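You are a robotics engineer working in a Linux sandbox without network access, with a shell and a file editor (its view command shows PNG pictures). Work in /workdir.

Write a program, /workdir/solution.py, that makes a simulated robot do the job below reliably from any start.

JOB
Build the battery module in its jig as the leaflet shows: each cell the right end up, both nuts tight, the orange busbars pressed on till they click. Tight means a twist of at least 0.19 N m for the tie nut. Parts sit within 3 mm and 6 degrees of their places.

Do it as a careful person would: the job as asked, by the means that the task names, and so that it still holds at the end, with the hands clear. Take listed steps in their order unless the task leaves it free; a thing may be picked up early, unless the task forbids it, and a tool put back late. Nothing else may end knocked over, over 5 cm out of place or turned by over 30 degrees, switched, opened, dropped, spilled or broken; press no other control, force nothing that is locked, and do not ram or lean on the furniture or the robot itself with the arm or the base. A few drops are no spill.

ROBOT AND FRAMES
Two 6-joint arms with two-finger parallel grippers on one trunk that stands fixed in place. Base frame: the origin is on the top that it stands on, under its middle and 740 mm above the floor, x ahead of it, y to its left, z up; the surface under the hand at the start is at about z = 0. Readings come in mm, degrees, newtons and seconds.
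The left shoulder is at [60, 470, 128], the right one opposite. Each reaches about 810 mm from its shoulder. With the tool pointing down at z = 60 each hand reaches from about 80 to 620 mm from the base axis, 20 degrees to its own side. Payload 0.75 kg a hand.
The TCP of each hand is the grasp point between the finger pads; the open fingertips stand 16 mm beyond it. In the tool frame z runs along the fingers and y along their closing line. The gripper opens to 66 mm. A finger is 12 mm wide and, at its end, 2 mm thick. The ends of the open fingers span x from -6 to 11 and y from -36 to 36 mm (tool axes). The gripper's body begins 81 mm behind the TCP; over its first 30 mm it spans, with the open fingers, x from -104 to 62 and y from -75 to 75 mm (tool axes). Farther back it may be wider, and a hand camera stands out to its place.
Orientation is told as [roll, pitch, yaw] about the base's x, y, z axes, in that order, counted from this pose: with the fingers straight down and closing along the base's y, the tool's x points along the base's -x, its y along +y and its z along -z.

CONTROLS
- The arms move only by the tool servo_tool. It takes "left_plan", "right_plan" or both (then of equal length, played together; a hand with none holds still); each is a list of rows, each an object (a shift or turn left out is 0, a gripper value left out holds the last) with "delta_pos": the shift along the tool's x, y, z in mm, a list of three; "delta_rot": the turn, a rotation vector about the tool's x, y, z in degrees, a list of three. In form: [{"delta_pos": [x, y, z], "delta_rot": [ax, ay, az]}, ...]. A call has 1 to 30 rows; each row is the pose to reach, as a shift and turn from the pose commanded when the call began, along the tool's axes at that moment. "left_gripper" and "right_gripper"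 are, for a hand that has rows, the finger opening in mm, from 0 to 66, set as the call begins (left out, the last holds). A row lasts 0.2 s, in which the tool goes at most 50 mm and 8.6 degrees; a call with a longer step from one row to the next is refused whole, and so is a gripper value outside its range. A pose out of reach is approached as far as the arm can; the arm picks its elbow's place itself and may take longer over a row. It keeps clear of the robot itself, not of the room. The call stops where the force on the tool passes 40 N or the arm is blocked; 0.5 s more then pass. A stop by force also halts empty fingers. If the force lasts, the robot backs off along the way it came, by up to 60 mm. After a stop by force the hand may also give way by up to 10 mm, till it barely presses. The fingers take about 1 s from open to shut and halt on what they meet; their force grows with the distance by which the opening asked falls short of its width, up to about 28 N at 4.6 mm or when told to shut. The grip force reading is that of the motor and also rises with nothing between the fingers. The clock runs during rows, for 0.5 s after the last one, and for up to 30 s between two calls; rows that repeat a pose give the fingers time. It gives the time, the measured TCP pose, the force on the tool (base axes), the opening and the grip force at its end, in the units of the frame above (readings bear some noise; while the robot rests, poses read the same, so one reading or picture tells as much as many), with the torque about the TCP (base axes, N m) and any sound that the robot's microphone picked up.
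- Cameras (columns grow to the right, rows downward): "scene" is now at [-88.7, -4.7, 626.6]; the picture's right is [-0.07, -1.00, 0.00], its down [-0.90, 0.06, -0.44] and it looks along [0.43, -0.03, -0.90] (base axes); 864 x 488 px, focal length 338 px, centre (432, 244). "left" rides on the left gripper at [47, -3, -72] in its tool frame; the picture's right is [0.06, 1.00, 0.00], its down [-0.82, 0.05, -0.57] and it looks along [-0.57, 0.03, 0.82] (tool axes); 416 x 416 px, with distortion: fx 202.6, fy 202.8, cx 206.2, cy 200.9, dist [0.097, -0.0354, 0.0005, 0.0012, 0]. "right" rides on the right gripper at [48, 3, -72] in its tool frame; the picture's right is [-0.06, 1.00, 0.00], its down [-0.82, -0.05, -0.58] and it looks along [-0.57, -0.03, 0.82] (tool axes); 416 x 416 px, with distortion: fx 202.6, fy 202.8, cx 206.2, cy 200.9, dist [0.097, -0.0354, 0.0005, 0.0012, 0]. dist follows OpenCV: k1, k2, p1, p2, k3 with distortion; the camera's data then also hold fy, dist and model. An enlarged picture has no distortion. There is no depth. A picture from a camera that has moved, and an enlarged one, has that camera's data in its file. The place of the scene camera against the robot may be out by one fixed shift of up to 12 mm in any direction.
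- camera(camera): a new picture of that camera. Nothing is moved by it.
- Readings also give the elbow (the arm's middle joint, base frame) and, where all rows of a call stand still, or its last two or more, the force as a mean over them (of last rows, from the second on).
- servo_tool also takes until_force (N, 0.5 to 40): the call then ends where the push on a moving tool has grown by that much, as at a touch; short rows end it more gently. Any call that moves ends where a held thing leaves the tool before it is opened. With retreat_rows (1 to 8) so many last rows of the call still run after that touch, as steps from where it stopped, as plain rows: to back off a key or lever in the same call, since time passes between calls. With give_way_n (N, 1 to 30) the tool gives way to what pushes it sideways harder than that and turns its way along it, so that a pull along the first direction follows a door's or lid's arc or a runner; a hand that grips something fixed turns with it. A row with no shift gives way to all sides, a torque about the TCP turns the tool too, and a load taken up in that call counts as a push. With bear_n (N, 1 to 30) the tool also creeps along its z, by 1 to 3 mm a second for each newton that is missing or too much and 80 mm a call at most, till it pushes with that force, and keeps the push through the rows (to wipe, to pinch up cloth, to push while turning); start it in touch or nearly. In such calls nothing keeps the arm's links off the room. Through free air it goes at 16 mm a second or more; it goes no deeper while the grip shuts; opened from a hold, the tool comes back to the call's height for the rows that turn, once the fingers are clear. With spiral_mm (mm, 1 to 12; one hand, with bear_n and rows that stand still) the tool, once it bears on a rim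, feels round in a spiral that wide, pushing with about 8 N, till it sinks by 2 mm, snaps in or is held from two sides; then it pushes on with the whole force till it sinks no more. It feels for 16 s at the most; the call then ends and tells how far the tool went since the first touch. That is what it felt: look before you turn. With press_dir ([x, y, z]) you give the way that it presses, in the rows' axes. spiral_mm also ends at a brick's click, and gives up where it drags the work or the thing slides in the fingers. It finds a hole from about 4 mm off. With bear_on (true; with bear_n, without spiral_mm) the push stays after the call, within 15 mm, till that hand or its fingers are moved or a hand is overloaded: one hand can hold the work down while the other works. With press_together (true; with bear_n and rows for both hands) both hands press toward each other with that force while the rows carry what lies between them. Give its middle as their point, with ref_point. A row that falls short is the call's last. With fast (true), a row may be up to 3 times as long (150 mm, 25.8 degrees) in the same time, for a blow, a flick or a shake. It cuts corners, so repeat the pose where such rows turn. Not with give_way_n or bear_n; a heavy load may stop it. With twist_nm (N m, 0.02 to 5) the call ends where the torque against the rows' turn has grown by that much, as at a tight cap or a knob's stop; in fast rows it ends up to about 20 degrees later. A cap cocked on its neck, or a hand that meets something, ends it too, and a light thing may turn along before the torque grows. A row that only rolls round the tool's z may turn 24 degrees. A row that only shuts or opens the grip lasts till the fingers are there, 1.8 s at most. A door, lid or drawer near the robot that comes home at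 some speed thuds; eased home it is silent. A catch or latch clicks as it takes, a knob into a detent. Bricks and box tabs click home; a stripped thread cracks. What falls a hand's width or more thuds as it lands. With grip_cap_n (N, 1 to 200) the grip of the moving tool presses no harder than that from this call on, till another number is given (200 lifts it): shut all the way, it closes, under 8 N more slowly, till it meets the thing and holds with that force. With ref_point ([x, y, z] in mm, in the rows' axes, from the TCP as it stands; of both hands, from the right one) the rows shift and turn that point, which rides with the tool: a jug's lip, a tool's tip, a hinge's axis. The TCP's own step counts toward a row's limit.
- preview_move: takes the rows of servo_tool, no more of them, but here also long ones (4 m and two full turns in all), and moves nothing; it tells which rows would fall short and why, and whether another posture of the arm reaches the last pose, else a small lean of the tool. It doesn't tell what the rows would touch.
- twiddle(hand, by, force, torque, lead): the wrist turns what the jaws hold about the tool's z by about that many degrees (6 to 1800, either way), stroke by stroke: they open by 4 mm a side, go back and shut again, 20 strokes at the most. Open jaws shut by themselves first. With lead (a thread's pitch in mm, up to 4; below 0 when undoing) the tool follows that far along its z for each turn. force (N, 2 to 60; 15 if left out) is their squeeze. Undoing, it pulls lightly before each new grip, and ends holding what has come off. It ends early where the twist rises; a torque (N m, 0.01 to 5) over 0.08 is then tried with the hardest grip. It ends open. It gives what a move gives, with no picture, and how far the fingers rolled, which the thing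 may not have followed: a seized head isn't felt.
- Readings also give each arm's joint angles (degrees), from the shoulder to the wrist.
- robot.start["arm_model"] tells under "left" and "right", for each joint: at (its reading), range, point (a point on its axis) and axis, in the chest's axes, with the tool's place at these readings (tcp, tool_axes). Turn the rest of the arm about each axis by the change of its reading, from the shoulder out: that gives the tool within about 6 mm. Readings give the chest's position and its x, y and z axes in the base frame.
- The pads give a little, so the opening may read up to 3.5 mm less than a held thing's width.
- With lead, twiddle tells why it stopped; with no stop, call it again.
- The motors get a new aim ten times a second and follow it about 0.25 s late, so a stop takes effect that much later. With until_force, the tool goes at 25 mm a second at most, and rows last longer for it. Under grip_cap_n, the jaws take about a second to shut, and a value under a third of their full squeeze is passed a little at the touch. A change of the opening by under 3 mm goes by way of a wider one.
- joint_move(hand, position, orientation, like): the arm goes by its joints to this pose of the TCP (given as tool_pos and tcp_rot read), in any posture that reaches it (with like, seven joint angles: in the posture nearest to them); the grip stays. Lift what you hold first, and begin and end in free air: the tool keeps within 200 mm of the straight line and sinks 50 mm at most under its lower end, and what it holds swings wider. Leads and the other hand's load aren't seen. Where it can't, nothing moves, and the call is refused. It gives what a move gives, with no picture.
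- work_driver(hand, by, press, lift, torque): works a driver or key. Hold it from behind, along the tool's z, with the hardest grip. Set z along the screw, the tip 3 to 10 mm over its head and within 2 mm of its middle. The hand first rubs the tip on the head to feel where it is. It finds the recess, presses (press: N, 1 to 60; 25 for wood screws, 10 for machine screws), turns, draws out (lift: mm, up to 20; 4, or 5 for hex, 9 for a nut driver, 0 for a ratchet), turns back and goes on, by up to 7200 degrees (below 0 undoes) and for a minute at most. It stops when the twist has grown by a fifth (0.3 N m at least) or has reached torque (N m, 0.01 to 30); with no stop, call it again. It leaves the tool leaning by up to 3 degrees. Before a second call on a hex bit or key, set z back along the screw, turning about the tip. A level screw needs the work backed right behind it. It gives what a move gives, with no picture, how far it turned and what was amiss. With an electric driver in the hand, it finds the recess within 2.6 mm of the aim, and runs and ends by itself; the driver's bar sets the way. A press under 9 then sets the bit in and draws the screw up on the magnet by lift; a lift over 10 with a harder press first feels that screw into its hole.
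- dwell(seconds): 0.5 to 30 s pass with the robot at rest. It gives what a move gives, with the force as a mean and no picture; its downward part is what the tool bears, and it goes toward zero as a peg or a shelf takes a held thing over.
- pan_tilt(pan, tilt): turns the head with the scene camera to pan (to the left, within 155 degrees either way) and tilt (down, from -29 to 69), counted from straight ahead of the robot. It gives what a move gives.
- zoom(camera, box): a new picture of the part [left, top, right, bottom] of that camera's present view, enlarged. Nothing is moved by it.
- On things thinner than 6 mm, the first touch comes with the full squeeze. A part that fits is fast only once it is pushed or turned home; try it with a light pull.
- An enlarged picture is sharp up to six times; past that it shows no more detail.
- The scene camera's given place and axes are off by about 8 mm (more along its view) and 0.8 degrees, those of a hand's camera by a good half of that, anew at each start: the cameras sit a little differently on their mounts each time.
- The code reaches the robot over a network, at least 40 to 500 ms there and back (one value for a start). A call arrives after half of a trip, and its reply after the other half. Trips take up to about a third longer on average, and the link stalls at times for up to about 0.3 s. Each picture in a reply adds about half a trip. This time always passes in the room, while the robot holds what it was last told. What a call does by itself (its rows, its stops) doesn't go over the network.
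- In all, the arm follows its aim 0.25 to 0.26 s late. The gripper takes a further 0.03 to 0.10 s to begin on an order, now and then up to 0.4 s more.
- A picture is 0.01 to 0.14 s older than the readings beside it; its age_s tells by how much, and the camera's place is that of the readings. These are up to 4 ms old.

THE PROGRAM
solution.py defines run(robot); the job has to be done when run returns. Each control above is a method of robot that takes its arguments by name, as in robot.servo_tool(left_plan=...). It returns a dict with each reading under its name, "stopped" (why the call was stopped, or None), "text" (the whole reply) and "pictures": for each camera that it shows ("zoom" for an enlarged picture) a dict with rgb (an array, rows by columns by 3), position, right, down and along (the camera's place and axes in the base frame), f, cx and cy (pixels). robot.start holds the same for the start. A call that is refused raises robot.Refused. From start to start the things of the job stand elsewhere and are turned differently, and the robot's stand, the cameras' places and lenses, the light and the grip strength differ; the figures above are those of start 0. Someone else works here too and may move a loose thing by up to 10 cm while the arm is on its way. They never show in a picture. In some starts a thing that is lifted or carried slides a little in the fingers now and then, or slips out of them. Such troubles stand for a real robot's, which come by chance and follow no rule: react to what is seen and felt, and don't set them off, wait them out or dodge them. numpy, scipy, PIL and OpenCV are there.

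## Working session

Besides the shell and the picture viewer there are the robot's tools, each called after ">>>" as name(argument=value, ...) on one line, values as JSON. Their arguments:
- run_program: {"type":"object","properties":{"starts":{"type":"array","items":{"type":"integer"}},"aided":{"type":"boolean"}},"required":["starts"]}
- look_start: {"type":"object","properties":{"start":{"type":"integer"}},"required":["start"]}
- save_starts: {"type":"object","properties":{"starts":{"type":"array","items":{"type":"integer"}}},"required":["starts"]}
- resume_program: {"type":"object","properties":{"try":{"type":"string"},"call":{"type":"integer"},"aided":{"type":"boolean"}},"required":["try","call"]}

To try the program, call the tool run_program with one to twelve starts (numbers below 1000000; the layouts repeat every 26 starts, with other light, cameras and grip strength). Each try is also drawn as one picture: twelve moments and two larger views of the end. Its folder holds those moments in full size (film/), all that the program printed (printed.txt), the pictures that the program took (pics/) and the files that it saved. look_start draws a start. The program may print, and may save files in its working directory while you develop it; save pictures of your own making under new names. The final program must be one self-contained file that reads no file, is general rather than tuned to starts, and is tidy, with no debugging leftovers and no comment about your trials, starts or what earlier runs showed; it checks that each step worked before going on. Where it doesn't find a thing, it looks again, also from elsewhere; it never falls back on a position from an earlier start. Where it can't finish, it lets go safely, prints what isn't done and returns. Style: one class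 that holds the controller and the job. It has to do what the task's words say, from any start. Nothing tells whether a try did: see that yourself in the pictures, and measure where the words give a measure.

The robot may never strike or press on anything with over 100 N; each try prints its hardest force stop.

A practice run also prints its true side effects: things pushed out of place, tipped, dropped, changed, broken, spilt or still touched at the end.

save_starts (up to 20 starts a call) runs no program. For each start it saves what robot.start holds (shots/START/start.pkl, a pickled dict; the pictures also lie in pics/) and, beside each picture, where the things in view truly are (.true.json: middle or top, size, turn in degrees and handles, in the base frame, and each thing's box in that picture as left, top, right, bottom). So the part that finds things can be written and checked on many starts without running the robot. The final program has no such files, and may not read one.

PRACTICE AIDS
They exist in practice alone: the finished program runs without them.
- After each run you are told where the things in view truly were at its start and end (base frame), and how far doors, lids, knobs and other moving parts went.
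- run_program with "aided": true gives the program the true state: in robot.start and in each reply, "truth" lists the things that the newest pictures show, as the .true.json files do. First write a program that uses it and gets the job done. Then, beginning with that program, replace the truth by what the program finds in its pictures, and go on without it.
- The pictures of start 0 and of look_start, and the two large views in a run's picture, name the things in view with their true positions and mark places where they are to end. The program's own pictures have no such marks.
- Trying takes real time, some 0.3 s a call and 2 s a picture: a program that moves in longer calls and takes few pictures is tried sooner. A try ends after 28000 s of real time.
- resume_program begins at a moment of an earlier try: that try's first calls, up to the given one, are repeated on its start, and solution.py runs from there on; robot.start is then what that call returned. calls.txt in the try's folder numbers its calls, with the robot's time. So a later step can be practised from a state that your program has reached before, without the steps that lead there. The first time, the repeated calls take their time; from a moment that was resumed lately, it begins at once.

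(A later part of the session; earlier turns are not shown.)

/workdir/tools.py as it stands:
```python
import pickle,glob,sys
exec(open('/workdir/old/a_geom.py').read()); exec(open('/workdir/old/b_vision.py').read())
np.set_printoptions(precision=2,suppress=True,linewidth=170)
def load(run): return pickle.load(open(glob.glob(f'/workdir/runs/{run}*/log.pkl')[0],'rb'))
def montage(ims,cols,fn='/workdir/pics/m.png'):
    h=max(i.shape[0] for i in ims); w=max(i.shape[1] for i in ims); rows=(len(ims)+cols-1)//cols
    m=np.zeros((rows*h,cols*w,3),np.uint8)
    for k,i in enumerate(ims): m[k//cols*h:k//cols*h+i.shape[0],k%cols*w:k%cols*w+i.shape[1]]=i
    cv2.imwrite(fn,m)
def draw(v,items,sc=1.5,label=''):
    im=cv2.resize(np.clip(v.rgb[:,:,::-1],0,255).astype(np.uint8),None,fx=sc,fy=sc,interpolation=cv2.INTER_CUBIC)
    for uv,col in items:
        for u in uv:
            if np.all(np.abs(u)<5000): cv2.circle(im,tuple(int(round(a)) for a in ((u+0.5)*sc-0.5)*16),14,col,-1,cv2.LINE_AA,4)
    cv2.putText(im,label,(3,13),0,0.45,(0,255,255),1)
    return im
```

```bash
cd /workdir && cat src/c_parts.py kin.py dev.py t6.py
```

```text
# ---------------------------------------------------------------- the parts
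# A part's origin is under its middle; x runs from the jig's red end to its black end.

JIG_TOP, HOLDER_TOP, SOCKET_FLOOR, SHOULDER, STUD_TOP = 8.0, 22.0, 4.0, 65.0, 93.0
COLUMNS, ROWS, STUDS = (np.arange(6) - 2.5) * 26.0, (-18.0, 18.0), (-106.0, 106.0)
CELL_LENGTH, PLATE_HEIGHT, UPPER_HEIGHT, NUT_HEIGHT, BUSBAR_HEIGHT = 70.0, 42.0, 14.0, 13.0, 24.0
SOCKETS = [(x, y) for x in COLUMNS for y in ROWS]


def jig_model():
    red, black = ((-129.7, -122), (-14, 14), (8, 18.5)), ((122, 129.7), (-14, 14), (8, 18.5))
    edges = [top((-135.2, 135.2), (-51.2, 51.2), JIG_TOP, LIGHT, step=4),
             outline(*red, RED, 'X', 2), outline(*black, DARK, 'x', 2)]
    edges += [ring((x, y, 11.2), 2.1, DARK, 8, least=0.49) for x in (-126, 126) for y in (-42, 42)]
    guides = [box((x - 9, x + 9), y, (8, 18)) for x in (-66, 66) for y in ((-40, -31), (31, 40))]
    return model(edges, [box((-136, 136), (-52, 52), (0, JIG_TOP)), box(*red), box(*black)] + guides)


def lower_model():
    body = (-80, 80), (-30.5, 30.5), (0, HOLDER_TOP)
    red, black = ((-120, -80), (-15, 15), (0, 21)), ((80, 120), (-15, 15), (0, 21))
    edges = [outline(*body, DARK), outline(*red, RED, 'X', 2), outline(*black, DARK, 'x')]
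    for x, y in SOCKETS:
        edges += [ring((x, y, HOLDER_TOP), 12.3, DARK, 14), ring((x, y, 4.1), 4.9, WARM, 8, least=0.88)]
    posts = [cylinder(x, r, z) for x in STUDS for r, z in ((6, (21, SHOULDER)), (3, (SHOULDER, STUD_TOP)))]
    return model(edges, [box(*body), box(*red), box(*black)] + posts)


def upper_model():
    body, tabs = ((-80, 80), (-30.5, 30.5)), ((-120, 120), (-15, 15))
    edges = [top(*body, UPPER_HEIGHT, LIGHT, 'yY'), top((-120, -82), tabs[1], UPPER_HEIGHT, LIGHT, 'xyY'),
             top((82, 120), tabs[1], UPPER_HEIGHT, LIGHT, 'XyY')]
    edges += [top(body[0], y, UPPER_HEIGHT, LIGHT, 'xX') for y in ((-30, -16), (16, 30))]
    edges += [ring((x, y, UPPER_HEIGHT), 5.4, DARK, 12) for x, y in SOCKETS]
    edges += [ring((x, 0, UPPER_HEIGHT), 3.4, DARK, 10) for x in STUDS]
    return model(edges, [box(*body, (0, UPPER_HEIGHT)), box(*tabs, (0, UPPER_HEIGHT))])


def cell_model(plus_up):
    """A cell as it stands; its plus end has a red cap."""
    flank = np.arange(1.5, 69, 2.5)
    cap = flank > 62 if plus_up else flank < 8
    if plus_up:
        edges = [ring((0, 0, 68.8), 10.3, RED, 28, rim=True), ring((0, 0, 69.6), 3.9, LIGHT, 14),
                 ring((0, 0, 0.5), 10.3, GREEN, 28, -Z, True)]
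    else:
        edges = [ring((0, 0, 69.5), 10.3, GREEN, 28, rim=True), ring((0, 0, 70), 8.3, LIGHT, 24),
                 ring((0, 0, 1.2), 10.3, RED, 28, -Z, True)]
    flanks = [(0, 10.5, flank[cap], RED), (0, 10.5, flank[~cap], GREEN)]
    return model(edges, [cylinder(0, 10.5, (0.5, 69.5))], flanks)


def plate_model():
    edges = [top((-98.3, 98.3), (-5.2, 5.2), PLATE_HEIGHT, LIGHT, 'yY'),
             top((-98.3, 98.3), (-5.2, 5.2), PLATE_HEIGHT, LIGHT, 'xX', 1.5)]
    for side in (-1, 1):
        edges += [line((-75, 6 * side, 2), (75, 6 * side, 2), Z, side * Y, RED)]
        edges += [line((x, 6 * side, 4), (x, 6 * side, 38), -np.sign(x) * X, side * Y, RED) for x in (-78.3, 78.3)]
    return model(edges, [box((-98.5, 98.5), (-5.6, 5.6), (0, PLATE_HEIGHT))])


def nut_model():
    edges = [ring((0, 0, NUT_HEIGHT), 12.7, WARM, 36, rim=True), ring((0, 0, 0), 12.7, WARM, 36, -Z, True),
             ring((0, 0, NUT_HEIGHT), 4.4, DARK, 12)]
    return model(edges, [cylinder(0, 12.7, (0, NUT_HEIGHT))], [(0, 12.8, np.arange(1.5, 12, 2), WARM)])


def busbar_model():
    sheet, handle = ((-24, 24), (-27, 27), (4, 8)), ((-7, 7), (-18, 18), (8, BUSBAR_HEIGHT))
    return model([outline(*sheet, RED, step=2), outline(*handle, RED, 'z')], [box(*sheet), box(*handle)])


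def finger_model(opening):
    """The two wedge-shaped fingers, in the tool's frame."""
    edges, solids = [], []
    for side in (-1, 1):
        def at(x, y, back):
            return x, side * (opening / 2 + y), 16.0 - back
        edges += [line(at(7.9, 1.8, 0), at(14.9, 16.1, 34), -Z - X, -Z, DARK, step=1.5),
                  line(at(-2.0, 0, 0), at(-14.3, 3.4, 34), side * Y, -Z, DARK, step=1.5),
                  line(at(-1.0, 0, 0), at(6.9, 0, 0), side * Y, -Z, DARK, step=1.0)]
        wedge = [at(x, y, 0) for x in (-2, 7.9) for y in (0, 1.8)]
        wedge += [at(x, y, 52) for x in (-20.8, 18.7) for y in (5.2, 23.6)]
        solids += [np.array(wedge), np.array([at(x, y, b) for x in (-27, 33) for y in (6, 27) for b in (54, 97)])]
    return model(edges, solids)


MODELS = dict(jig=jig_model(), lower=lower_model(), upper=upper_model(), plus=cell_model(True),
              minus=cell_model(False), plate=plate_model(), nut=nut_model(), busbar=busbar_model())
from tools import *
from scipy.optimize import least_squares
AM=pickle.load(open('/workdir/shots/1/start.pkl','rb'))['arm_model']
I6=[0,1,3,4,5,6]
class Kin:
    def __init__(s,h,am=AM):
        m=am[h]; s.at=np.array(m['at'])[I6]; s.p=np.array(m['point'])[I6]+[0,0,128]; s.a=np.array(m['axis'])[I6]; s.a/=np.linalg.norm(s.a,axis=1,keepdims=True)
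        s.T=pose(np.array(m['tcp'])+[0,0,128],Rotation.from_matrix(np.array(m['tool_axes']).T).as_matrix())
    def fk(s,q,jac=False):
        T=np.eye(4); ps=[];ax=[]
        for p,a,d in zip(s.p,s.a,q-s.at):
            ps.append(apply(T,p)); ax.append(T[:3,:3]@a); R=rot(a*d); T=T@pose(p-R@p,R)
        T=T@s.T
        if not jac: return T
        ps=np.array(ps);ax=np.array(ax)
        return T,np.c_[np.cross(ax,T[:3,3]-ps)*np.pi/180,ax].T,ps,ax
    def ik(s,T,q):
        q=np.array(q,float)
        for i in range(20):
            F,J,_,_=s.fk(q,True); d=np.linalg.solve(J.T@J+1e-6*np.eye(6),J.T@gap(T,F)); q+=d/max(1,abs(d).max()/15)
            if abs(d).max()<1e-4: break
        return q
import numpy as np, cv2, pickle, time
from scipy.spatial.transform import Rotation as Rot
R0=np.diag([-1.,1,-1])
def rpy2R(r): return Rot.from_euler('xyz',r,degrees=True).as_matrix()@R0
def rv(R): return Rot.from_matrix(R).as_rotvec(degrees=True)
def Rv(v): return Rot.from_rotvec(v,degrees=True).as_matrix()
np.set_printoptions(precision=2,suppress=True,linewidth=160)
class Dev:
    def __init__(s,robot):
        s.r=robot; s.last=robot.start; s.log=[]
    def pose(s,h): return np.array(s.last[h+'_tool_pos']),rpy2R(s.last[h+'_tcp_rot'])
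    def servo(s,h,rows,grip=None,**k):
        a={h+'_plan':[{'delta_pos':[float(x) for x in p],'delta_rot':[float(x) for x in r]} for p,r in rows]}
        if grip is not None: a[h+'_gripper']=grip
        s.last=s.r.servo_tool(**a,**k); return s.last
    def step(s,h,dp,dr=(0,0,0),grip=None,v=30,hold=0,**k):
        p,R=s.pose(h); dp=R.T@np.array(dp,float); dr=R.T@np.array(dr,float)
        n=int(max(1,np.ceil(np.linalg.norm(dp)/v),np.ceil(np.linalg.norm(dr)/7)))
        return s.servo(h,[(dp*(i+1)/n,dr*(i+1)/n) for i in range(n)]+[(dp,dr)]*hold,grip,**k)
    def goto(s,h,P,rpy,grip=None,n=2):
        Rt=rpy2R(rpy)
        for i in range(n):
            p,R=s.pose(h); s.step(h,np.array(P)-p,rv(Rt@R.T),grip)
    def show(s,h,tag=''):
        l=s.last; print(tag,l['t'],l[h+'_tool_pos'],l[h+'_tcp_rot'],'F',l[h+'_force'],'M',l[h+'_moment'],'g',l[h+'_grip_width'],l[h+'_grasp_force'],l['stopped'] or '')
    def snap(s,cam,box=None,tag=''):
        if box is None: p=s.r.camera(camera=cam)['pictures'][cam]
        else: p=s.r.zoom(camera=cam,box=box)['pictures']['zoom']
        s.log.append(dict(cam=cam,box=box,tag=tag,pic=p,read={k:v for k,v in s.last.items() if k not in('pictures','text')}))
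        return p
    def save(s): pickle.dump(s.log,open('log.pkl','wb'))
import pickle,json,time,sys
for f in ('a_geom','b_vision','c_parts'): exec(open(f'/workdir/src/{f}.py').read())
np.set_printoptions(precision=2,suppress=True,linewidth=170)
area=((-60,580),(-640,640))
for k in range(13):
    s=pickle.load(open(f'shots/{k}/start.pkl','rb')); v=make_view(s['pictures']['scene'])
    tr=json.load(open(f'shots/{k}/pics/000_scene.true.json'))['things']
    out=f'{k}: '; t=time.time()
    for name,level,yaws,n,tn in (('jig',0,range(-130,-49,2),1,None),('lower',0,range(0,360,3),1,'lower'),('upper',0,range(0,180,3),1,'upper'),('plate',0,range(0,180,3),1,'cool'),('busbar',5,range(0,180,6),3,None),('nut',0,[0],2,None),('plus',4,[0],6,'mod'),('minus',4,[0],6,'mod')):
        r=search_table(v,v.told,MODELS[name],level,area,yaws)
        out+=f' {name} {r[n-1][0]:.2f}/{r[n][0]:.2f}'
        if tn:
            c=np.array([a['centre'][:2] for a in tr if a['name'].startswith(tn)])
            if len(c): out+=' e%.0f'%max(np.linalg.norm(c-T[:2,3],axis=1).min() for _,T in r[:n])
        if name=='jig': out+=f' {r[0][1][:2,3]} {heading(r[0][1][:,0]):.0f}'
    print(out,round(time.time()-t))
```

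View /workdir/start0/pics/000_scene.png

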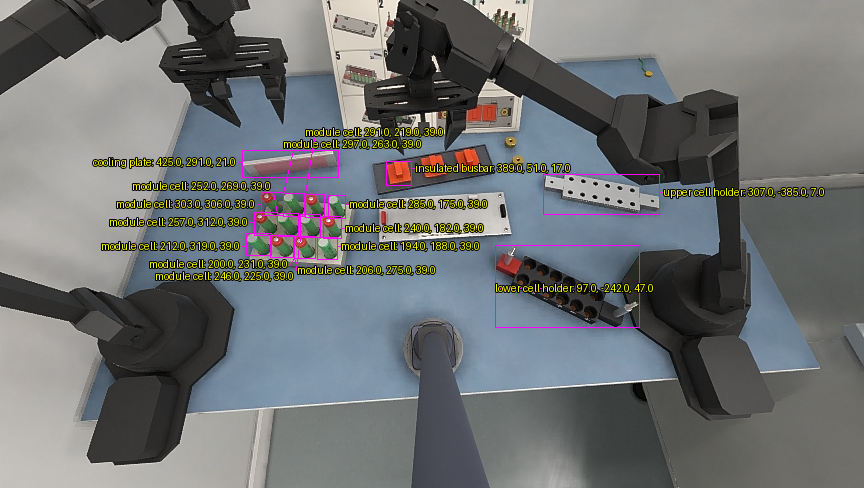

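```bash
cd /workdir && cat solution.py t5.py tools.py mont.py vlog.py; cat shots/0/pics/000_scene.true.json | head -c 2500; ls runs runs/008* runs/005* | head -50; python -c "
import pickle
s=pickle.load(open('shots/0/start.pkl','rb'))
print(s.keys()); print(s['text']); print(s['arm_model']['left']); print({k:(v if k!='rgb' else 0) for k,v in s['pictures']['scene'].items()})"
```

```text
import sys,os; sys.path.insert(0,'/workdir')
from dev import Dev
from kin import *
def run(robot):
    d=Dev(robot); h='left'; K=Kin(h,robot.start['arm_model']); rec=[]; rng=np.random.default_rng(0)
    def tool(): p,R=d.pose(h); return pose(p,R)
    def meas(): return K.ik(tool(),np.array(d.last[h+'_joint angles'])[I6])
    def note(tag,sg=None): rec.append((tag,qc.copy(),meas(),np.r_[d.last[h+'_force'],d.last[h+'_moment']],np.array(d.last[h+'_joint angles'])[I6],sg))
    qc=meas()
    def go(qs):
        nonlocal qc
        C=K.fk(qc); rows=[]
        for q in qs:
            D=inv(C)@K.fk(q); rows.append((D[:3,3],Rotation.from_matrix(D[:3,:3]).as_rotvec(degrees=True)))
        d.servo(h,rows); qc=qs[-1].copy()
    def line(q1,n=None,hold=0):
        n=n or min(28,int(max(abs(q1-qc).max()/4,1))+1); go([qc+(q1-qc)*(i+1)/n for i in range(n)]+[q1]*hold)
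    q0=K.ik(pose((280,60,110),rot(-90*Z)@DOWN),qc); line(q0); line(q0,1)
    D=np.array([.12,.7,.35,.3,.3,.25])
    for mode in ('fast','slow','dither','dither2'):
        for i in range(14):
            sg=rng.choice([-1,1],6); q1=q0+rng.normal(0,.3,6)
            if mode in('fast','slow'):
                line(q1-sg*(2*D+0.6),1)
                line(q1,1 if mode=='fast' else 5)
            elif mode=='dither':
                go([q1+sg*D*a for a in (2.2,-1.9,1.6,-1.35,1.1,-.9,.7,-.5,0)])
            else:
                go([q1+sg*D*a for a in (1.8,1.8,-1.5,-1.5,1.25,1.25,-1.05,-1.05,.9,.9,-.7,-.7,0)])
            note(mode,sg)
            d.last=robot.dwell(seconds=1); note(mode+'+',sg)
    pickle.dump(rec,open('rec.pkl','wb'))
from fitdims import *
def fing(d,g):
    s=Shape()
    for b in (-1,1):
        P=lambda x,y,z:np.array((x,b*(g/2+y),z)); L=34; zt=16
        def ln(a,c,w,f,n): s._add(a+np.outer((np.arange(n)+.5)/n,c-a),w,f,(0,0,0),DARK)
        ln(P(d['xn'],d['t'],zt),P(d['xn']+d['sn']*L,d['t']+d['st']*L,zt-L),-Z-X,-Z,26)
        ln(P(d['xf'],d['y0'],zt),P(d['xf']-d['sf']*L,d['y0']+d['si']*L,zt-L),b*Y,-Z,26)
        ln(P(d['xf']+1,d['y0'],zt),P(d['xn']-1,d['y0'],zt),b*Y,-Z,10)
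    return s
d=dict(xn=8,xf=-3,t=1.5,y0=0,sn=.27,sf=.35,st=.36,si=.07)
G=[]
L=load('007'); es=[e for e in L if e['tag']=='own']
G.append(([(View(e['pic']),e['read']['right_grip_width']) for e in es],nudge(inv(tool(es[0]))@View(es[0]['pic']).told,np.array([2.57,-2.09,-3.35,0.82,0.63,0.2])),np.array([1,1,2,.2,.2,.4])))
for k in range(13):
    s=pickle.load(open(f'shots/{k}/start.pkl','rb'))
    for h in ('left','right'):
        p=dict(s['pictures'][h]); K=np.array([[p['f'],0,p['cx']-.5],[0,p['fy'],p['cy']-.5],[0,0,1]]); K2=K.copy(); K2[1,1]=p['f']
        p['rgb']=cv2.undistort(p['rgb'],K,p['dist'],None,K2); v=View(p)
        G.append(([(v,s[h+'_grip_width'])],inv(tool(dict(cam=h,read=s)))@v.told,np.array([4,4,4,.5,.5,.5])))
Ms=[g[1].copy() for g in G]
def uv(d,g,v,M): return geo(fing(d,g),v,inv(M))
# coarse
for i,(vs,M0,sd) in enumerate(G):
    if i==0: continue
    v,g=vs[0]; s=fing(d,g); best=(-9,)
    tt=cv2.GaussianBlur(-tints(v.rgb)[...,0],(0,0),1.2)
    P,p,u,n,tint,sh=geo(s,v,inv(M0))
    for dz in np.arange(-12,13,2.):
      for dx in np.arange(-12,13,.7):
        q=p[None]+np.array([[dx,dy,dz] for dy in np.arange(-12,13,.7)])[:,None]; uu=v.project(q)
        val=lambda w:(lambda c:tt[c[...,1],c[...,0]])(np.clip(np.round(w).astype(int),0,415))
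        sc=np.clip(val(uu+2*n)-val(uu-2*n),-.2,.8).mean(1); k=sc.argmax()
        if sc[k]>best[0]: best=(sc[k],q[k,0]-p[0])
    Ms[i]=nudge(M0,np.r_[-M0[:3,:3]@best[1],0,0,0])
free=list(d)
for rd in range(14):
    A=np.eye(len(free))*0.05; b=np.zeros(len(free)); st=[]; keep=[]
    for i,(vs,M0,sd) in enumerate(G):
        Js=[];Ds=[];rs=[]
        for v,g in vs:
            P,p,u,n,tint,sh=uv(d,g,v,Ms[i]); sh=(u>3).all(1)&(u<412).all(1); off,_=v.edges(u,n,tint,8 if rd<6 else 3); r=np.where(np.isnan(off),99,off); r=r[np.arange(len(r)),abs(r).argmin(1)]
            Js.append(np.array([((uv(d,g,v,nudge(Ms[i],e*.01))[2]-u)*n).sum(1)/.01 for e in np.eye(6)]).T[sh])
            Ds.append(np.array([((uv({**d,k:d[k]+.002},g,v,Ms[i])[2]-u)*n).sum(1)/.002 for k in free]).T[sh]); rs.append(r[sh])
        J=np.vstack(Js);D=np.vstack(Ds);r=np.concatenate(rs); w=np.maximum(0,1-(r/(8 if rd<6 else 2.5))**2)**2
        Pi=np.diag(1/sd**2); Hi=np.linalg.inv(J.T@(J*w[:,None])+Pi); gM=J.T@(w*r)-Pi@gap(Ms[i],M0); B=D.T@(J*w[:,None])
        A+=D.T@(D*w[:,None])-B@Hi@B.T; b+=D.T@(w*r)-B@Hi@gM; keep.append((Hi,gM,B)); st.append((abs(r)<.8).mean())
    x=np.linalg.solve(A,b)
    for k,dx in zip(free,x): d[k]+=dx
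    for i,(Hi,gM,B) in enumerate(keep): Ms[i]=nudge(Ms[i],Hi@(gM-B.T@x))
print({k:round(float(x),3) for k,x in d.items()},np.sqrt(np.diag(np.linalg.inv(A)))); print(np.array(st))
E=np.array([gap(M,g[1]) for M,g in zip(Ms,G)]); print(E[[0,3,4]],E[1:].mean(0),E[1:].std(0))
print([round(g[0][0][0].f) for g in G]); print(np.array([g[1][:3,3] for g in G[1:]]).std(0))
import pickle,glob,sys
exec(open('/workdir/old/a_geom.py').read()); exec(open('/workdir/old/b_vision.py').read())
np.set_printoptions(precision=2,suppress=True,linewidth=170)
def load(run): return pickle.load(open(glob.glob(f'/workdir/runs/{run}*/log.pkl')[0],'rb'))
def montage(ims,cols,fn='/workdir/pics/m.png'):
    h=max(i.shape[0] for i in ims); w=max(i.shape[1] for i in ims); rows=(len(ims)+cols-1)//cols
    m=np.zeros((rows*h,cols*w,3),np.uint8)
    for k,i in enumerate(ims): m[k//cols*h:k//cols*h+i.shape[0],k%cols*w:k%cols*w+i.shape[1]]=i
    cv2.imwrite(fn,m)
def draw(v,items,sc=1.5,label=''):
    im=cv2.resize(np.clip(v.rgb[:,:,::-1],0,255).astype(np.uint8),None,fx=sc,fy=sc,interpolation=cv2.INTER_CUBIC)
    for uv,col in items:
        for u in uv:
            if np.all(np.abs(u)<5000): cv2.circle(im,tuple(int(round(a)) for a in ((u+0.5)*sc-0.5)*16),14,col,-1,cv2.LINE_AA,4)
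    cv2.putText(im,label,(3,13),0,0.45,(0,255,255),1)
    return im
import sys,cv2,numpy as np,glob
# usage: mont.py cols scale files...
cols=int(sys.argv[1]); sc=float(sys.argv[2]); fs=sys.argv[3:]
ims=[]
for f in fs:
    im=cv2.imread(f); im=cv2.resize(im,None,fx=sc,fy=sc,interpolation=cv2.INTER_AREA if sc<1 else cv2.INTER_CUBIC)
    cv2.putText(im,f.split('/')[-1][:-4],(3,13),0,0.45,(0,255,255),1); ims.append(im)
h=max(i.shape[0] for i in ims); w=max(i.shape[1] for i in ims)
rows=(len(ims)+cols-1)//cols
m=np.zeros((rows*h,cols*w,3),np.uint8)
for k,i in enumerate(ims): m[k//cols*h:k//cols*h+i.shape[0],k%cols*w:k%cols*w+i.shape[1]]=i
cv2.imwrite('/workdir/pics/m.png',m)
import sys,pickle,cv2,numpy as np
# vlog.py run cols scale idx...
L=pickle.load(open(glob:=__import__('glob').glob(f'/workdir/runs/{sys.argv[1]}*/log.pkl')[0],'rb'))
cols=int(sys.argv[2]); sc=float(sys.argv[3]); idx=eval(sys.argv[4])
ims=[]
for i in idx:
    im=cv2.resize(L[i]['pic']['rgb'][:,:,::-1],None,fx=sc,fy=sc,interpolation=cv2.INTER_AREA if sc<1 else cv2.INTER_CUBIC)
    cv2.putText(im,f"{i} {L[i]['tag']}",(3,13),0,0.45,(0,255,255),1); ims.append(im)
h=max(i.shape[0] for i in ims); w=max(i.shape[1] for i in ims)
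rows=(len(ims)+cols-1)//cols
m=np.zeros((rows*h,cols*w,3),np.uint8)
for k,i in enumerate(ims): m[k//cols*h:k//cols*h+i.shape[0],k%cols*w:k%cols*w+i.shape[1]]=i
cv2.imwrite('/workdir/pics/m.png',m)
{"time_s": 0.0, "things": [{"name": "lower cell holder", "centre": [97.0, -242.0, 47.0], "size": [240.0, 61.0, 93.0], "yaw": -122.0, "tilt": 0, "foot_top_z": [0.0, 93.0], "box": [495, 245, 639, 327]}, {"name": "cooling plate", "centre": [425.0, 291.0, 21.0], "size": [197.0, 12.0, 42.0], "yaw": 95.0, "tilt": 0, "foot_top_z": [0.0, 42.0], "box": [242, 150, 338, 177]}, {"name": "upper cell holder", "centre": [307.0, -385.0, 7.0], "size": [240.0, 61.0, 14.0], "yaw": -107.0, "tilt": 0, "foot_top_z": [0.0, 14.0], "box": [543, 174, 659, 214]}, {"name": "module cell", "centre": [252.0, 269.0, 39.0], "size": [21.0, 21.0, 70.0], "yaw": -98.0, "tilt": 180, "foot_top_z": [4.0, 74.0], "box": [277, 213, 298, 236]}, {"name": "module cell", "centre": [212.0, 319.0, 39.0], "size": [21.0, 21.0, 70.0], "yaw": -51.0, "tilt": 180, "foot_top_z": [4.0, 74.0], "box": [246, 233, 271, 255]}, {"name": "module cell", "centre": [200.0, 231.0, 39.0], "size": [21.0, 21.0, 70.0], "yaw": -4.0, "tilt": 0, "foot_top_z": [4.0, 74.0], "box": [294, 236, 315, 258]}, {"name": "module cell", "centre": [303.0, 306.0, 39.0], "size": [21.0, 21.0, 70.0], "yaw": 43.0, "tilt": 0, "foot_top_z": [4.0, 74.0], "box": [261, 192, 283, 215]}, {"name": "module cell", "centre": [285.0, 175.0, 39.0], "size": [21.0, 21.0, 70.0], "yaw": 90.0, "tilt": 180, "foot_top_z": [4.0, 74.0], "box": [328, 195, 345, 218]}, {"name": "module cell", "centre": [194.0, 188.0, 39.0], "size": [21.0, 21.0, 70.0], "yaw": 137.0, "tilt": 180, "foot_top_z": [4.0, 74.0], "box": [317, 237, 337, 259]}, {"name": "module cell", "centre": [240.0, 182.0, 39.0], "size":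 [21.0, 21.0, 70.0], "yaw": -176.0, "tilt": 0, "foot_top_z": [4.0, 74.0], "box": [323, 216, 341, 238]}, {"name": "module cell", "centre": [206.0, 275.0, 39.0], "size": [21.0, 21.0, 70.0], "yaw": -129.0, "tilt": 0, "foot_top_z": [4.0, 74.0], "box": [270, 235, 293, 257]}, {"name": "module cell", "centre": [246.0, 225.0, 39.0], "size": [21.0, 21.0, 70.0], "yaw": -82.0, "tilt": 180, "foot_top_z": [4.0, 74.0], "box": [300, 214, 320, 237]}, {"name": "module cell", "centre": [297.0, 263.0, 39.0], "size": [21.0, 21.0, 70.0], "yaw": -35.0, "tilt": 180, "foot_top_z": [4.0, 74.0], "box": [283, 193, 304, 216]}, {"name": "module cell", "centre": [257.0, 312.0, 39.0], "size": [21.0, 21.0, 70.0], "yaw": 12.0, "tilt": 0, "foot_top_z": [4.0, 74.0], "box": [254, 212, 277, 235]}, {"name": "module cell", "centre": [291.0, 219.0, 39.0], "size": [21.0, 21.0, 70.0], "yaw": 59.0, "tilt": 0, "foot_top_z":runs:
002_start1
003_start1
004_start1
005_start1
006_start1
007_start1
008_start1
008_start2

runs/005_start1:
calls.txt
film
film.png
log.pkl
pics
printed.txt
solution.py

runs/008_start1:
calls.txt
film
film.png
pics
printed.txt
rec.pkl
solution.py

runs/008_start2:
calls.txt
film
film.png
pics
printed.txt
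rec.pkl
solution.py
dict_keys(['stopped', 'text', 't', 'left_tool_pos', 'left_tcp_rot', 'left_force', 'left_moment', 'left_grip_width', 'left_grasp_force', 'left_joint angles', 'left_elbow', 'right_tool_pos', 'right_tcp_rot', 'right_force', 'right_moment', 'right_grip_width', 'right_grasp_force', 'right_joint angles', 'right_elbow', 'chest position', 'chest axes', 'head pan, tilt', 'pictures', 'arm_model'])
t: 0.0
left_tool_pos: [336.3, 249.4, 243.6]
left_tcp_rot: [0.4, 0.4, -0.1]
left_force: [-0.2, -0.2, 0.1]
left_moment: [-0.01, 0.06, -0.01]
left_grip_width: 66.1
left_grasp_force: 0.0
left_joint angles: [38.6, -0.7, 0.0, 87.9, 0.0, 93.4, 38.5]
left_elbow: [104.7, 433.5, 428.7]
right_tool_pos: [290.0, -8.7, 213.9]
right_tcp_rot: [-0.8, 0.4, 0.1]
right_force: [-0.4, 0.0, -0.2]
right_moment: [0.04, 0.02, 0.0]
right_grip_width: 66.0
right_grasp_force: 0.0
right_joint angles: [63.5, 37.7, 0.0, 35.9, 0.0, 107.3, 63.4]
right_elbow: [161.2, -264.2, 327.6]
chest position: [0.1, 0.1, 127.9]
chest axes: [[1.0, -0.0002, 0.0], [0.0002, 1.0, 0.0], [0.0, 0.0, 1.0]]
head pan, tilt: [-3.8, 64.2]
{'at': [38.62, -0.74, 0.0, 87.89, -0.02, 93.43, 38.49], 'range': [[-175.0, 175.0], [-104.0, 70.0], [0.0, 0.0], [2.0, 178.0], [-175.0, 175.0], [-105.0, 126.0], [-175.0, 175.0]], 'point': [[60.0, 470.0, -48.0], [60.0, 470.0, 0.0], [60.0, 470.0, 0.0], [103.5, 435.2, 300.8], [259.6, 310.6, 310.7], [337.6, 248.2, 315.7], [336.8, 248.9, 210.9]], 'axis': [[0.0, 0.0, -1.0], [0.6242, 0.7813, 0.0], [0.0, 0.0, 0.0], [0.6242, 0.7813, 0.0], [-0.7803, 0.6234, -0.0496], [0.6242, 0.7813, 0.0003], [0.0078, -0.0066, 0.9999]], 'slides': [False, False, False, False, False, False, False], 'tcp': [336.1, 249.5, 115.9], 'tool_axes': [[-1.0, 0.0015, 0.007], [0.0016, 1.0, 0.0066], [-0.007, 0.0066, -1.0]]}
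{'position': array([-88.7,  -4.7, 626.6]), 'right': array([-0.0672, -0.9977,  0.    ]), 'down': array([-0.8983,  0.0605, -0.4351]), 'along': array([ 0.4341, -0.0292, -0.9004]), 'f': 338.3, 'cx': 432.0, 'cy': 244.0, 'age_s': 0.039, 'rgb': 0}
```

```bash
cd /workdir && python - <<'E'
import pickle,glob
for r in ('002','003','004','005','006'):
    f=glob.glob(f'runs/{r}*/log.pkl')
    if not f: continue
    L=pickle.load(open(f[0],'rb'))
    from itertools import groupby
    print(r,[(k,[i for i,_ in g][::100]) for k,g in groupby(enumerate(L),lambda e:(e[1]['cam'],e[1]['tag']))])
E
cat runs/005_start1/solution.py; ls pics
```

```text
004 [(('left', ''), [0])]
005 [(('scene', ''), [0]), (('scene', 'lower'), [1]), (('scene', 'plate'), [2]), (('scene', 'upper'), [3]), (('scene', 'cells'), [4]), (('scene', 'bus'), [5]), (('scene', 'jig'), [6]), (('scene', 'nut'), [7]), (('left', 'cells'), [8]), (('left', 'bus'), [14]), (('left', 'jig'), [20]), (('left', 'plate'), [58]), (('right', 'upper'), [64]), (('right', 'lower'), [72]), (('right', 'nut'), [86]), (('right', 'jig'), [92]), (('scene', 'finger'), [116]), (('right', 'finger'), [117]), (('scene', 'finger'), [118]), (('right', 'finger'), [119]), (('scene', 'finger'), [120]), (('right', 'finger'), [121]), (('scene', 'finger'), [122]), (('right', 'finger'), [123]), (('scene', 'finger'), [124])]
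import sys,os; sys.path.insert(0,'/workdir')
from dev import *
def run(robot):
    d=Dev(robot)
    d.last=robot.pan_tilt(pan=0,tilt=62)
    p=d.snap('scene')
    def proj(P):
        q=np.array(P)-p['position']
        return np.array([q@p['right'],q@p['down']])/(q@p['along'])*p['f']+[p['cx'],p['cy']]
    def zs(P,tag,w=80):
        u=proj(P); d.snap('scene',[int(u[0]-w),int(u[1]-w*.56),int(u[0]+w),int(u[1]+w*.56)],tag)
    for P,tag in (([86,-235,20],'lower'),([115,138,21],'plate'),([308,-268,7],'upper'),([400,340,39],'cells'),([407,63,17],'bus'),([280,60,10],'jig'),([450,-160,10],'nut')):
        zs(P,tag,88)
    def view(h,T,yaw,z,tag,pitch=0,roll=0,back=25):
        R=Rot.from_euler('z',yaw,degrees=True).as_matrix()@Rot.from_euler('xy',[roll,pitch],degrees=True).as_matrix()@R0
        P=np.array(T,float)-R[:,2]*z-R[:,0]*back
        rpy=Rot.from_matrix(R@R0.T).as_euler('xyz',degrees=True)
        q,_=d.pose(h)
        if np.linalg.norm((q-P)[:2])>130:
            d.step(h,[0,0,max(0,170-q[2])]); d.goto(h,[P[0],P[1],max(170,P[2])],rpy,n=1)
        d.goto(h,P,rpy,n=1)
        d.step(h,[0,0,0])
        d.snap(h,[0,0,416,416],tag); d.snap(h,[104,0,312,208],tag)
    h='left'
    for yaw in (-20,-70,-120): view(h,[400,340,74],yaw,60,'cells')
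    for yaw in (-90,-45,0): view(h,[407,140,20],yaw,60,'bus')
    for y in (160,100,40):
        for yaw in (-140,-90,-45,0,45): view(h,[280,y,10],yaw,130,'jig')
    for pitch,roll in ((-25,0),(20,0),(0,20),(0,-20)): view(h,[280,100,10],-90,140,'jig',pitch,roll)
    for yaw in (-82,-40,8): view(h,[115,138,20],yaw,110,'plate')
    d.step(h,[0,0,60]); d.goto(h,[330,330,220],[0,0,0])
    h='right'
    for yaw in (0,45,109): view(h,[308,-268,10],yaw,110,'upper')
    view(h,[330,-330,10],109,60,'upper')
    for yaw in (74,30,120,164): view(h,[86,-235,20],yaw,130,'lower')
    for pitch,roll in ((-25,0),(0,25),(0,-25)): view(h,[100,-200,20],74,150,'lower',pitch,roll)
    for yaw in (0,45,90): view(h,[450,-160,10],yaw,50,'nut')
    for y in (-40,20,80):
        for yaw in (0,45,90,135): view(h,[280,y,10],yaw,130,'jig')
    d.goto(h,[300,-100,200],[0,0,0])
    for g in (66,30,10,0):
        d.step(h,[0,0,0],grip=g,hold=5); d.show(h); zs([300,-100,215],'finger',72); d.snap(h,[0,0,416,416],'finger')
    d.goto(h,[300,-100,200],[0,0,90]); zs([300,-100,215],'finger',72)
    d.step(h,[0,0,0],grip=30,hold=5)
    d.goto(h,[300,-100,200],[0,-40,0]); zs([300,-100,215],'finger',72)
    d.save()
m.png
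m0.png
m1.png
```

```bash
cd /workdir && python vlog.py 005 4 1.0 "[8,9,14,15,17,64,71,72,73,86,87,59]"; cp pics/m.png pics/m0.png; python vlog.py 005 2 0.9 "[0,4,5,7]"
```

```text
(no output)
```

View /workdir/pics/m0.png

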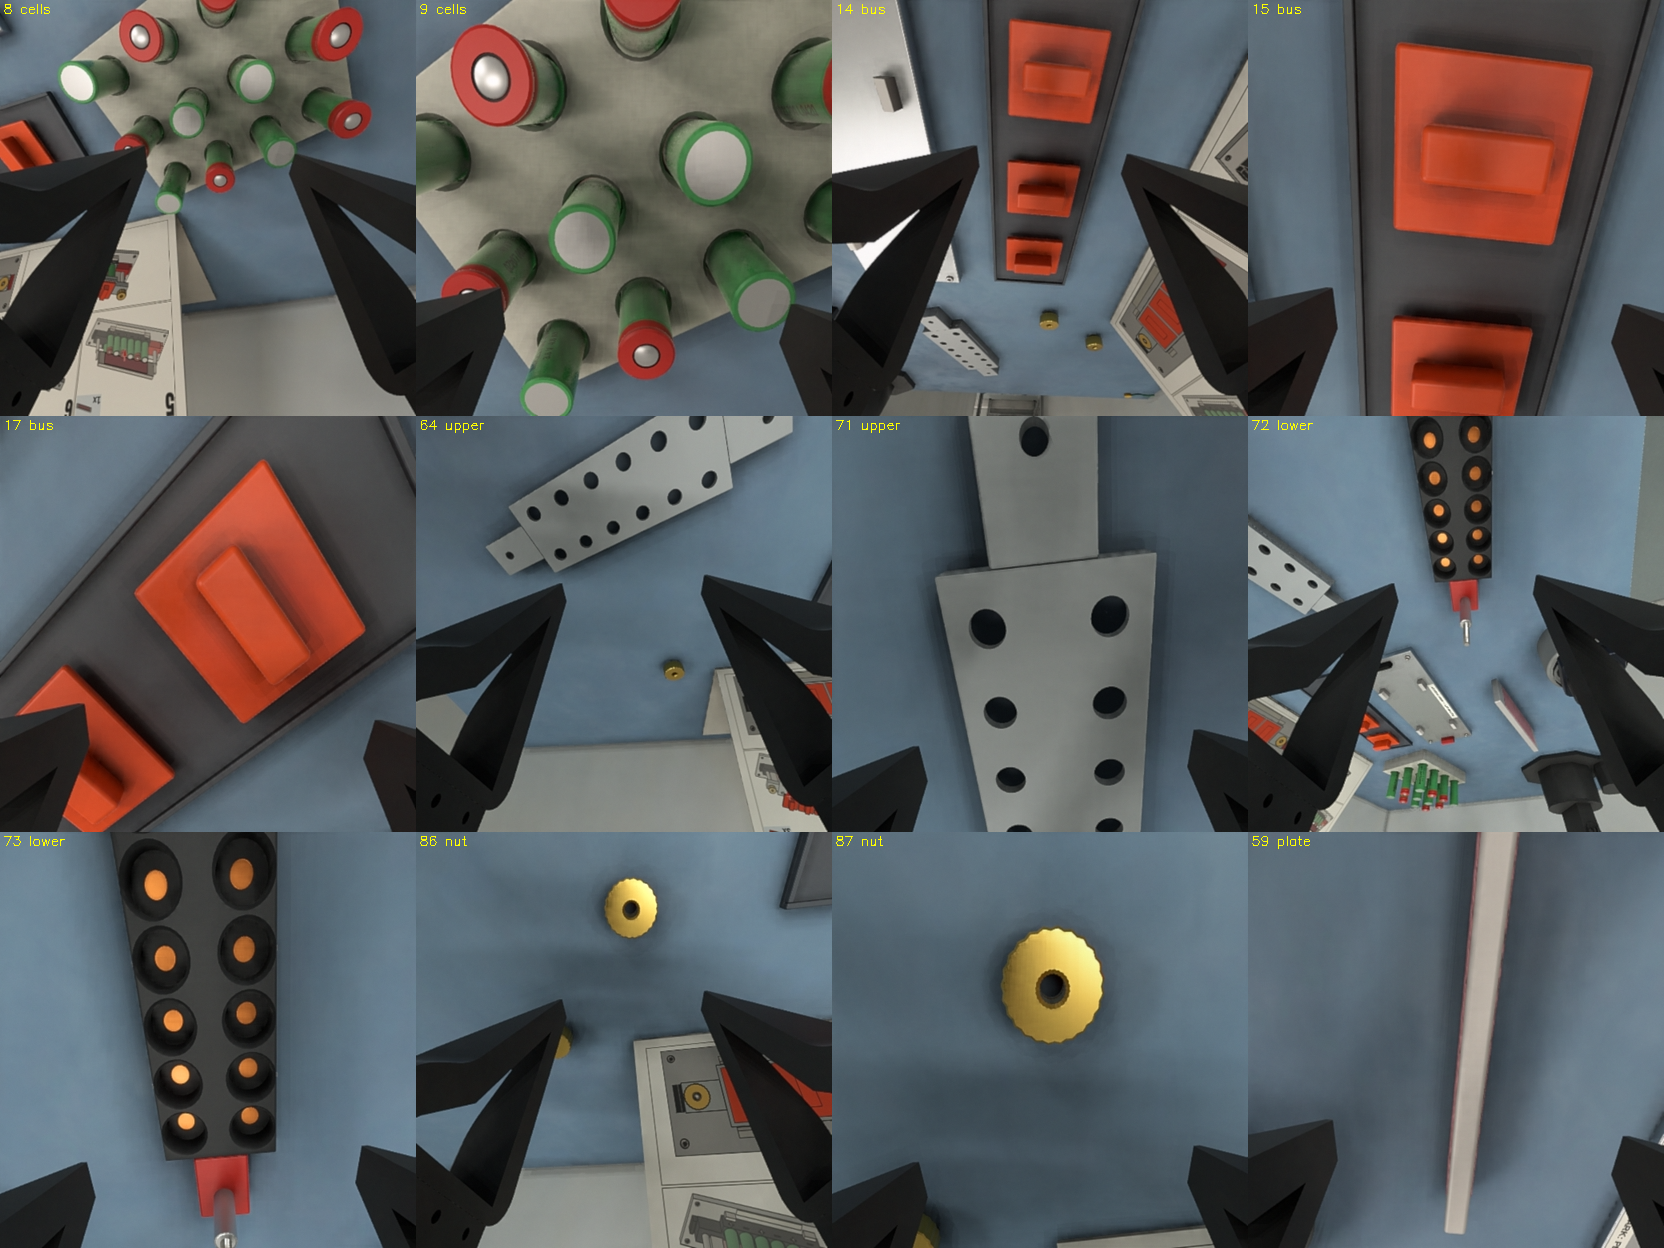

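View /workdir/pics/m.png

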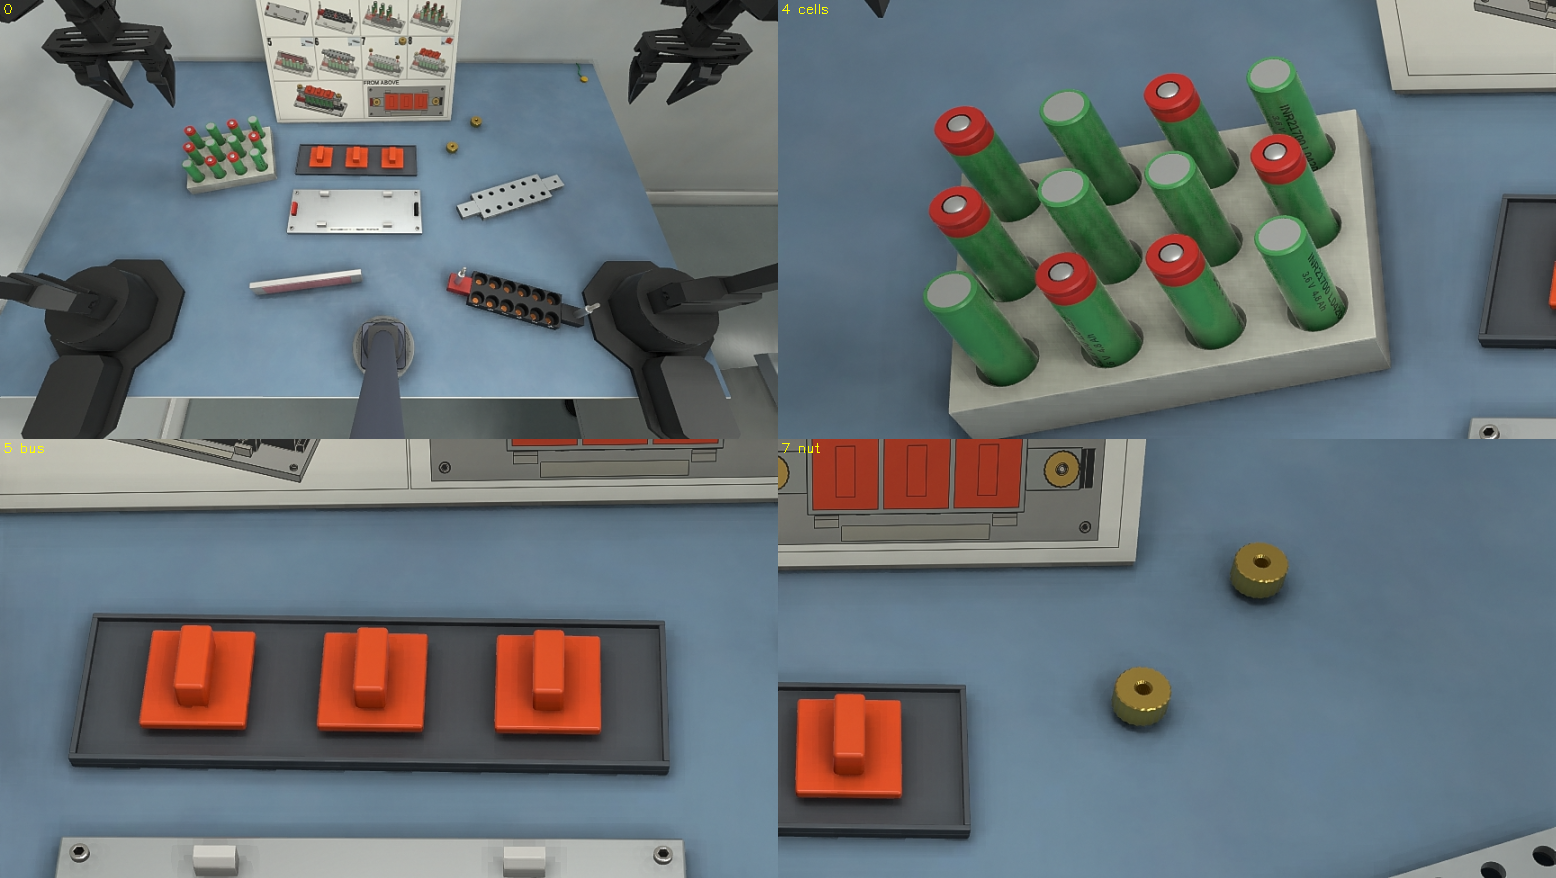

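```bash
cd /workdir && python - <<'E'
import pickle,numpy as np
np.set_printoptions(precision=3,suppress=True,linewidth=170)
for r in ('008_start1','008_start2'):
    rec=pickle.load(open(f'runs/{r}/rec.pkl','rb'))
    for mode in ('fast','slow'):
        A=[e for e in rec if e[0]==mode]; B=[e for e in rec if e[0]==mode+'+']
        sg=np.array([e[5] for e in A]); d=np.array([e[1]-e[2] for e in A]); cr=np.array([b[2]-a[2] for a,b in zip(A,B)])
        out=[]
        for j in range(6):
            X=np.c_[np.ones(len(sg)),sg[:,j]]; c=np.linalg.lstsq(X,d[:,j],rcond=None)[0]; out.append([*c,(d[:,j]-X@c).std(),(cr[:,j]*sg[:,j]).mean(),(cr[:,j]*sg[:,j]).std()])
        print(r,mode,'bias,dead,sd,creep,creepsd'); print(np.array(out).T)
print(rec[0][1])
E
cat runs/008_start1/calls.txt | head -8
```

```text
008_start1 fast bias,dead,sd,creep,creepsd
[[-0.113 -0.865 -0.039  0.643 -0.099 -0.204]
 [ 0.18   0.98   0.431  0.173  0.262  0.257]
 [ 0.051  0.148  0.256  0.109  0.219  0.118]
 [ 0.031  0.075  0.142  0.061  0.167  0.039]
 [ 0.043  0.057  0.088  0.095  0.137  0.096]]
008_start1 slow bias,dead,sd,creep,creepsd
[[-0.112 -0.903  0.099  0.616 -0.195 -0.177]
 [ 0.182  0.936  0.297  0.18   0.173  0.222]
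 [ 0.058  0.124  0.199  0.111  0.179  0.148]
 [ 0.034  0.041  0.062  0.026  0.017  0.018]
 [ 0.029  0.045  0.073  0.05   0.083  0.048]]
008_start2 fast bias,dead,sd,creep,creepsd
[[-0.1   -1.035 -0.063  0.63  -0.04  -0.234]
 [ 0.1    1.021  0.473  0.212  0.216  0.17 ]
 [ 0.089  0.146  0.2    0.122  0.176  0.131]
 [ 0.055  0.041  0.144  0.121  0.1    0.042]
 [ 0.057  0.049  0.062  0.12   0.106  0.086]]
008_start2 slow bias,dead,sd,creep,creepsd
[[-0.108 -1.029  0.011  0.644 -0.161 -0.181]
 [ 0.16   0.9    0.372  0.098  0.174  0.196]
 [ 0.078  0.153  0.173  0.093  0.161  0.113]
 [ 0.026  0.014  0.097  0.039  0.014  0.052]
 [ 0.026  0.033  0.065  0.048  0.053  0.062]]
[ 61.816  23.204  80.26    0.369  76.805 -28.46 ]
1 3.0 s servo_tool
2 3.8 s servo_tool
3 4.5 s servo_tool
4 5.4 s servo_tool
5 7.0 s dwell
6 7.7 s servo_tool
7 8.5 s servo_tool
8 10.0 s dwell
```

```bash
cd /workdir && python - <<'E'
import pickle,numpy as np
np.set_printoptions(precision=4,suppress=True,linewidth=170)
L=pickle.load(open('runs/005_start1/log.pkl','rb'))
for i in (0,1,4,8,9,116):
    print(i,L[i]['box'],{k:v for k,v in L[i]['pic'].items() if k!='rgb'})
s=pickle.load(open('shots/1/start.pkl','rb'))
print({k:v for k,v in s['pictures']['left'].items() if k!='rgb'})
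for k in range(13):
    s=pickle.load(open(f'shots/{k}/start.pkl','rb')); print(s['chest position'],s['left_tool_pos'],s['right_tool_pos'],s['left_tcp_rot'],s['arm_model']['right']['point'][0],s['pictures']['scene']['f'],s['pictures']['scene']['position'],s['pictures']['left']['f'])
E
python mont.py 3 0.62 shots/{0,2,3,4,5,6,7,8,9,10,11,12}/pics/000_scene.png
```

```text
0 None {'position': array([-85.2,  -0.1, 629.4]), 'right': array([-0.0011, -1.    ,  0.    ]), 'down': array([-0.8833,  0.001 , -0.4688]), 'along': array([ 0.4688, -0.0005, -0.8833]), 'f': 384.3, 'cx': 432.0, 'cy': 244.0, 'age_s': 0.046}
1 [489, 278, 665, 376] {'position': array([-85.2,  -0.1, 629.4]), 'right': array([-0.0011, -1.    ,  0.    ]), 'down': array([-0.8833,  0.001 , -0.4688]), 'along': array([ 0.4688, -0.0005, -0.8833]), 'f': 1886.6, 'cx': -279.8, 'cy': -163.5, 'age_s': 0.034}
4 [169, 116, 345, 215] {'position': array([-85.2,  -0.1, 629.4]), 'right': array([-0.0011, -1.    ,  0.    ]), 'down': array([-0.8833,  0.001 , -0.4688]), 'along': array([ 0.4688, -0.0005, -0.8833]), 'f': 1886.6, 'cx': 1291.1, 'cy': 629.4, 'age_s': 0.045}
8 [0, 0, 416, 416] {'position': array([376.8, 349.1, 204.2]), 'right': array([0.2769, 0.9609, 0.    ]), 'down': array([ 0.7893, -0.2274,  0.5704]), 'along': array([ 0.5481, -0.1579, -0.8214]), 'f': 213.8, 'cx': 207.0, 'cy': 200.7, 'age_s': 0.044}
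9 [104, 0, 312, 208] {'position': array([376.8, 349.1, 204.2]), 'right': array([0.2769, 0.9609, 0.    ]), 'down': array([ 0.7892, -0.2274,  0.5705]), 'along': array([ 0.5482, -0.1579, -0.8214]), 'f': 414.2, 'cx': 204.9, 'cy': 394.9, 'age_s': 0.035}
116 [429, 100, 573, 181] {'position': array([-85.2,  -0.1, 629.4]), 'right': array([-0.0011, -1.    ,  0.    ]), 'down': array([-0.8833,  0.001 , -0.4688]), 'along': array([ 0.4688, -0.0005, -0.8833]), 'f': 2305.9, 'cx': 18.0, 'cy': 865.0, 'age_s': 0.048}
{'position': array([302.3, 373.7, 309. ]), 'right': array([-0.0598,  0.9982,  0.0018]), 'down': array([0.8217, 0.0483, 0.5679]), 'along': array([ 0.5668,  0.0355, -0.8231]), 'f': 202.6, 'cx': 206.2, 'cy': 200.9, 'fy': 202.8, 'dist': array([ 0.097 , -0.0354,  0.0005,  0.0012,  0.    ]), 'model': 'radial', 'age_s': 0.041}
[0.1, 0.1, 127.9] [336.3, 249.4, 243.6] [290.0, -8.7, 213.9] [0.4, 0.4, -0.1] [60.0, -470.0, -48.0] 338.3 [-88.7  -4.7 626.6] 202.6
[-0.1, 0.1, 128.1] [348.5, 375.8, 238.0] [396.0, -470.0, 205.0] [0.1, 0.5, 0.0] [60.0, -470.0, -48.0] 384.3 [-82.9   3.1 631.4] 202.6
[-0.1, 0.0, 128.1] [330.5, 413.5, 268.3] [396.0, -469.2, 204.4] [0.2, 0.5, 0.0] [60.0, -470.0, -48.0] 309.8 [-92.3 -22.1 626.5] 202.6
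[0.0, -0.1, 128.1] [307.5, 284.8, 316.1] [289.8, 1.7, 213.4] [0.3, 0.3, 0.0] [60.0, -470.0, -48.0] 333.6 [-72.1   3.7 642.6] 202.6
[-0.1, 0.0, 128.0] [377.2, 340.8, 241.1] [287.8, -37.9, 249.2] [0.3, 0.4, -0.1] [60.0, -470.0, -48.0] 404.8 [-83.4 -11.5 631.7] 202.6
[0.1, 0.1, 128.1] [300.7, 325.7, 338.4] [289.5, 4.4, 213.0] [0.3, 0.3, 0.0] [60.0, -470.0, -48.0] 325.1 [-85.9  -1.  628.8] 202.6
[-0.1, -0.0, 128.0] [333.7, 253.4, 257.5] [350.8, -53.2, 234.3] [0.3, 0.3, 0.0] [60.0, -470.0, -48.0] 293.7 [-77.5 -21.7 639.6] 202.6
[-0.1, 0.1, 128.0] [277.4, 220.1, 326.6] [289.6, -15.2, 214.0] [0.3, 0.4, -0.1] [60.0, -470.0, -48.0] 337.6 [-78.6   2.2 635.5] 202.6
[-0.0, -0.1, 128.1] [302.8, 288.9, 292.9] [397.1, -470.6, 289.3] [0.3, 0.3, 0.0] [60.0, -470.0, -48.0] 336.4 [-86.4  -6.9 628.6] 202.6
[0.0, 0.0, 127.9] [337.9, 247.4, 244.3] [286.1, -48.5, 266.7] [0.4, 0.4, 0.0] [60.0, -470.0, -48.0] 356.9 [-91.7   3.2 624.3] 202.6
[0.1, -0.0, 128.0] [335.8, 249.3, 268.1] [289.8, -14.3, 213.3] [0.3, 0.5, -0.1] [60.0, -470.0, -48.0] 325.1 [-71.  -13.7 645.1] 202.6
[0.0, -0.1, 128.0] [294.0, 298.2, 332.4] [289.7, -6.2, 213.5] [0.4, 0.4, 0.0] [60.0, -470.0, -48.0] 307.5 [-82.7 -16.8 633.2] 202.6
[0.0, -0.0, 128.2] [272.7, 226.7, 328.3] [344.3, -83.7, 214.3] [0.5, 0.4, -0.1] [60.0, -470.0, -48.0] 358.4 [-83.1 -17.4 633. ] 202.6
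```

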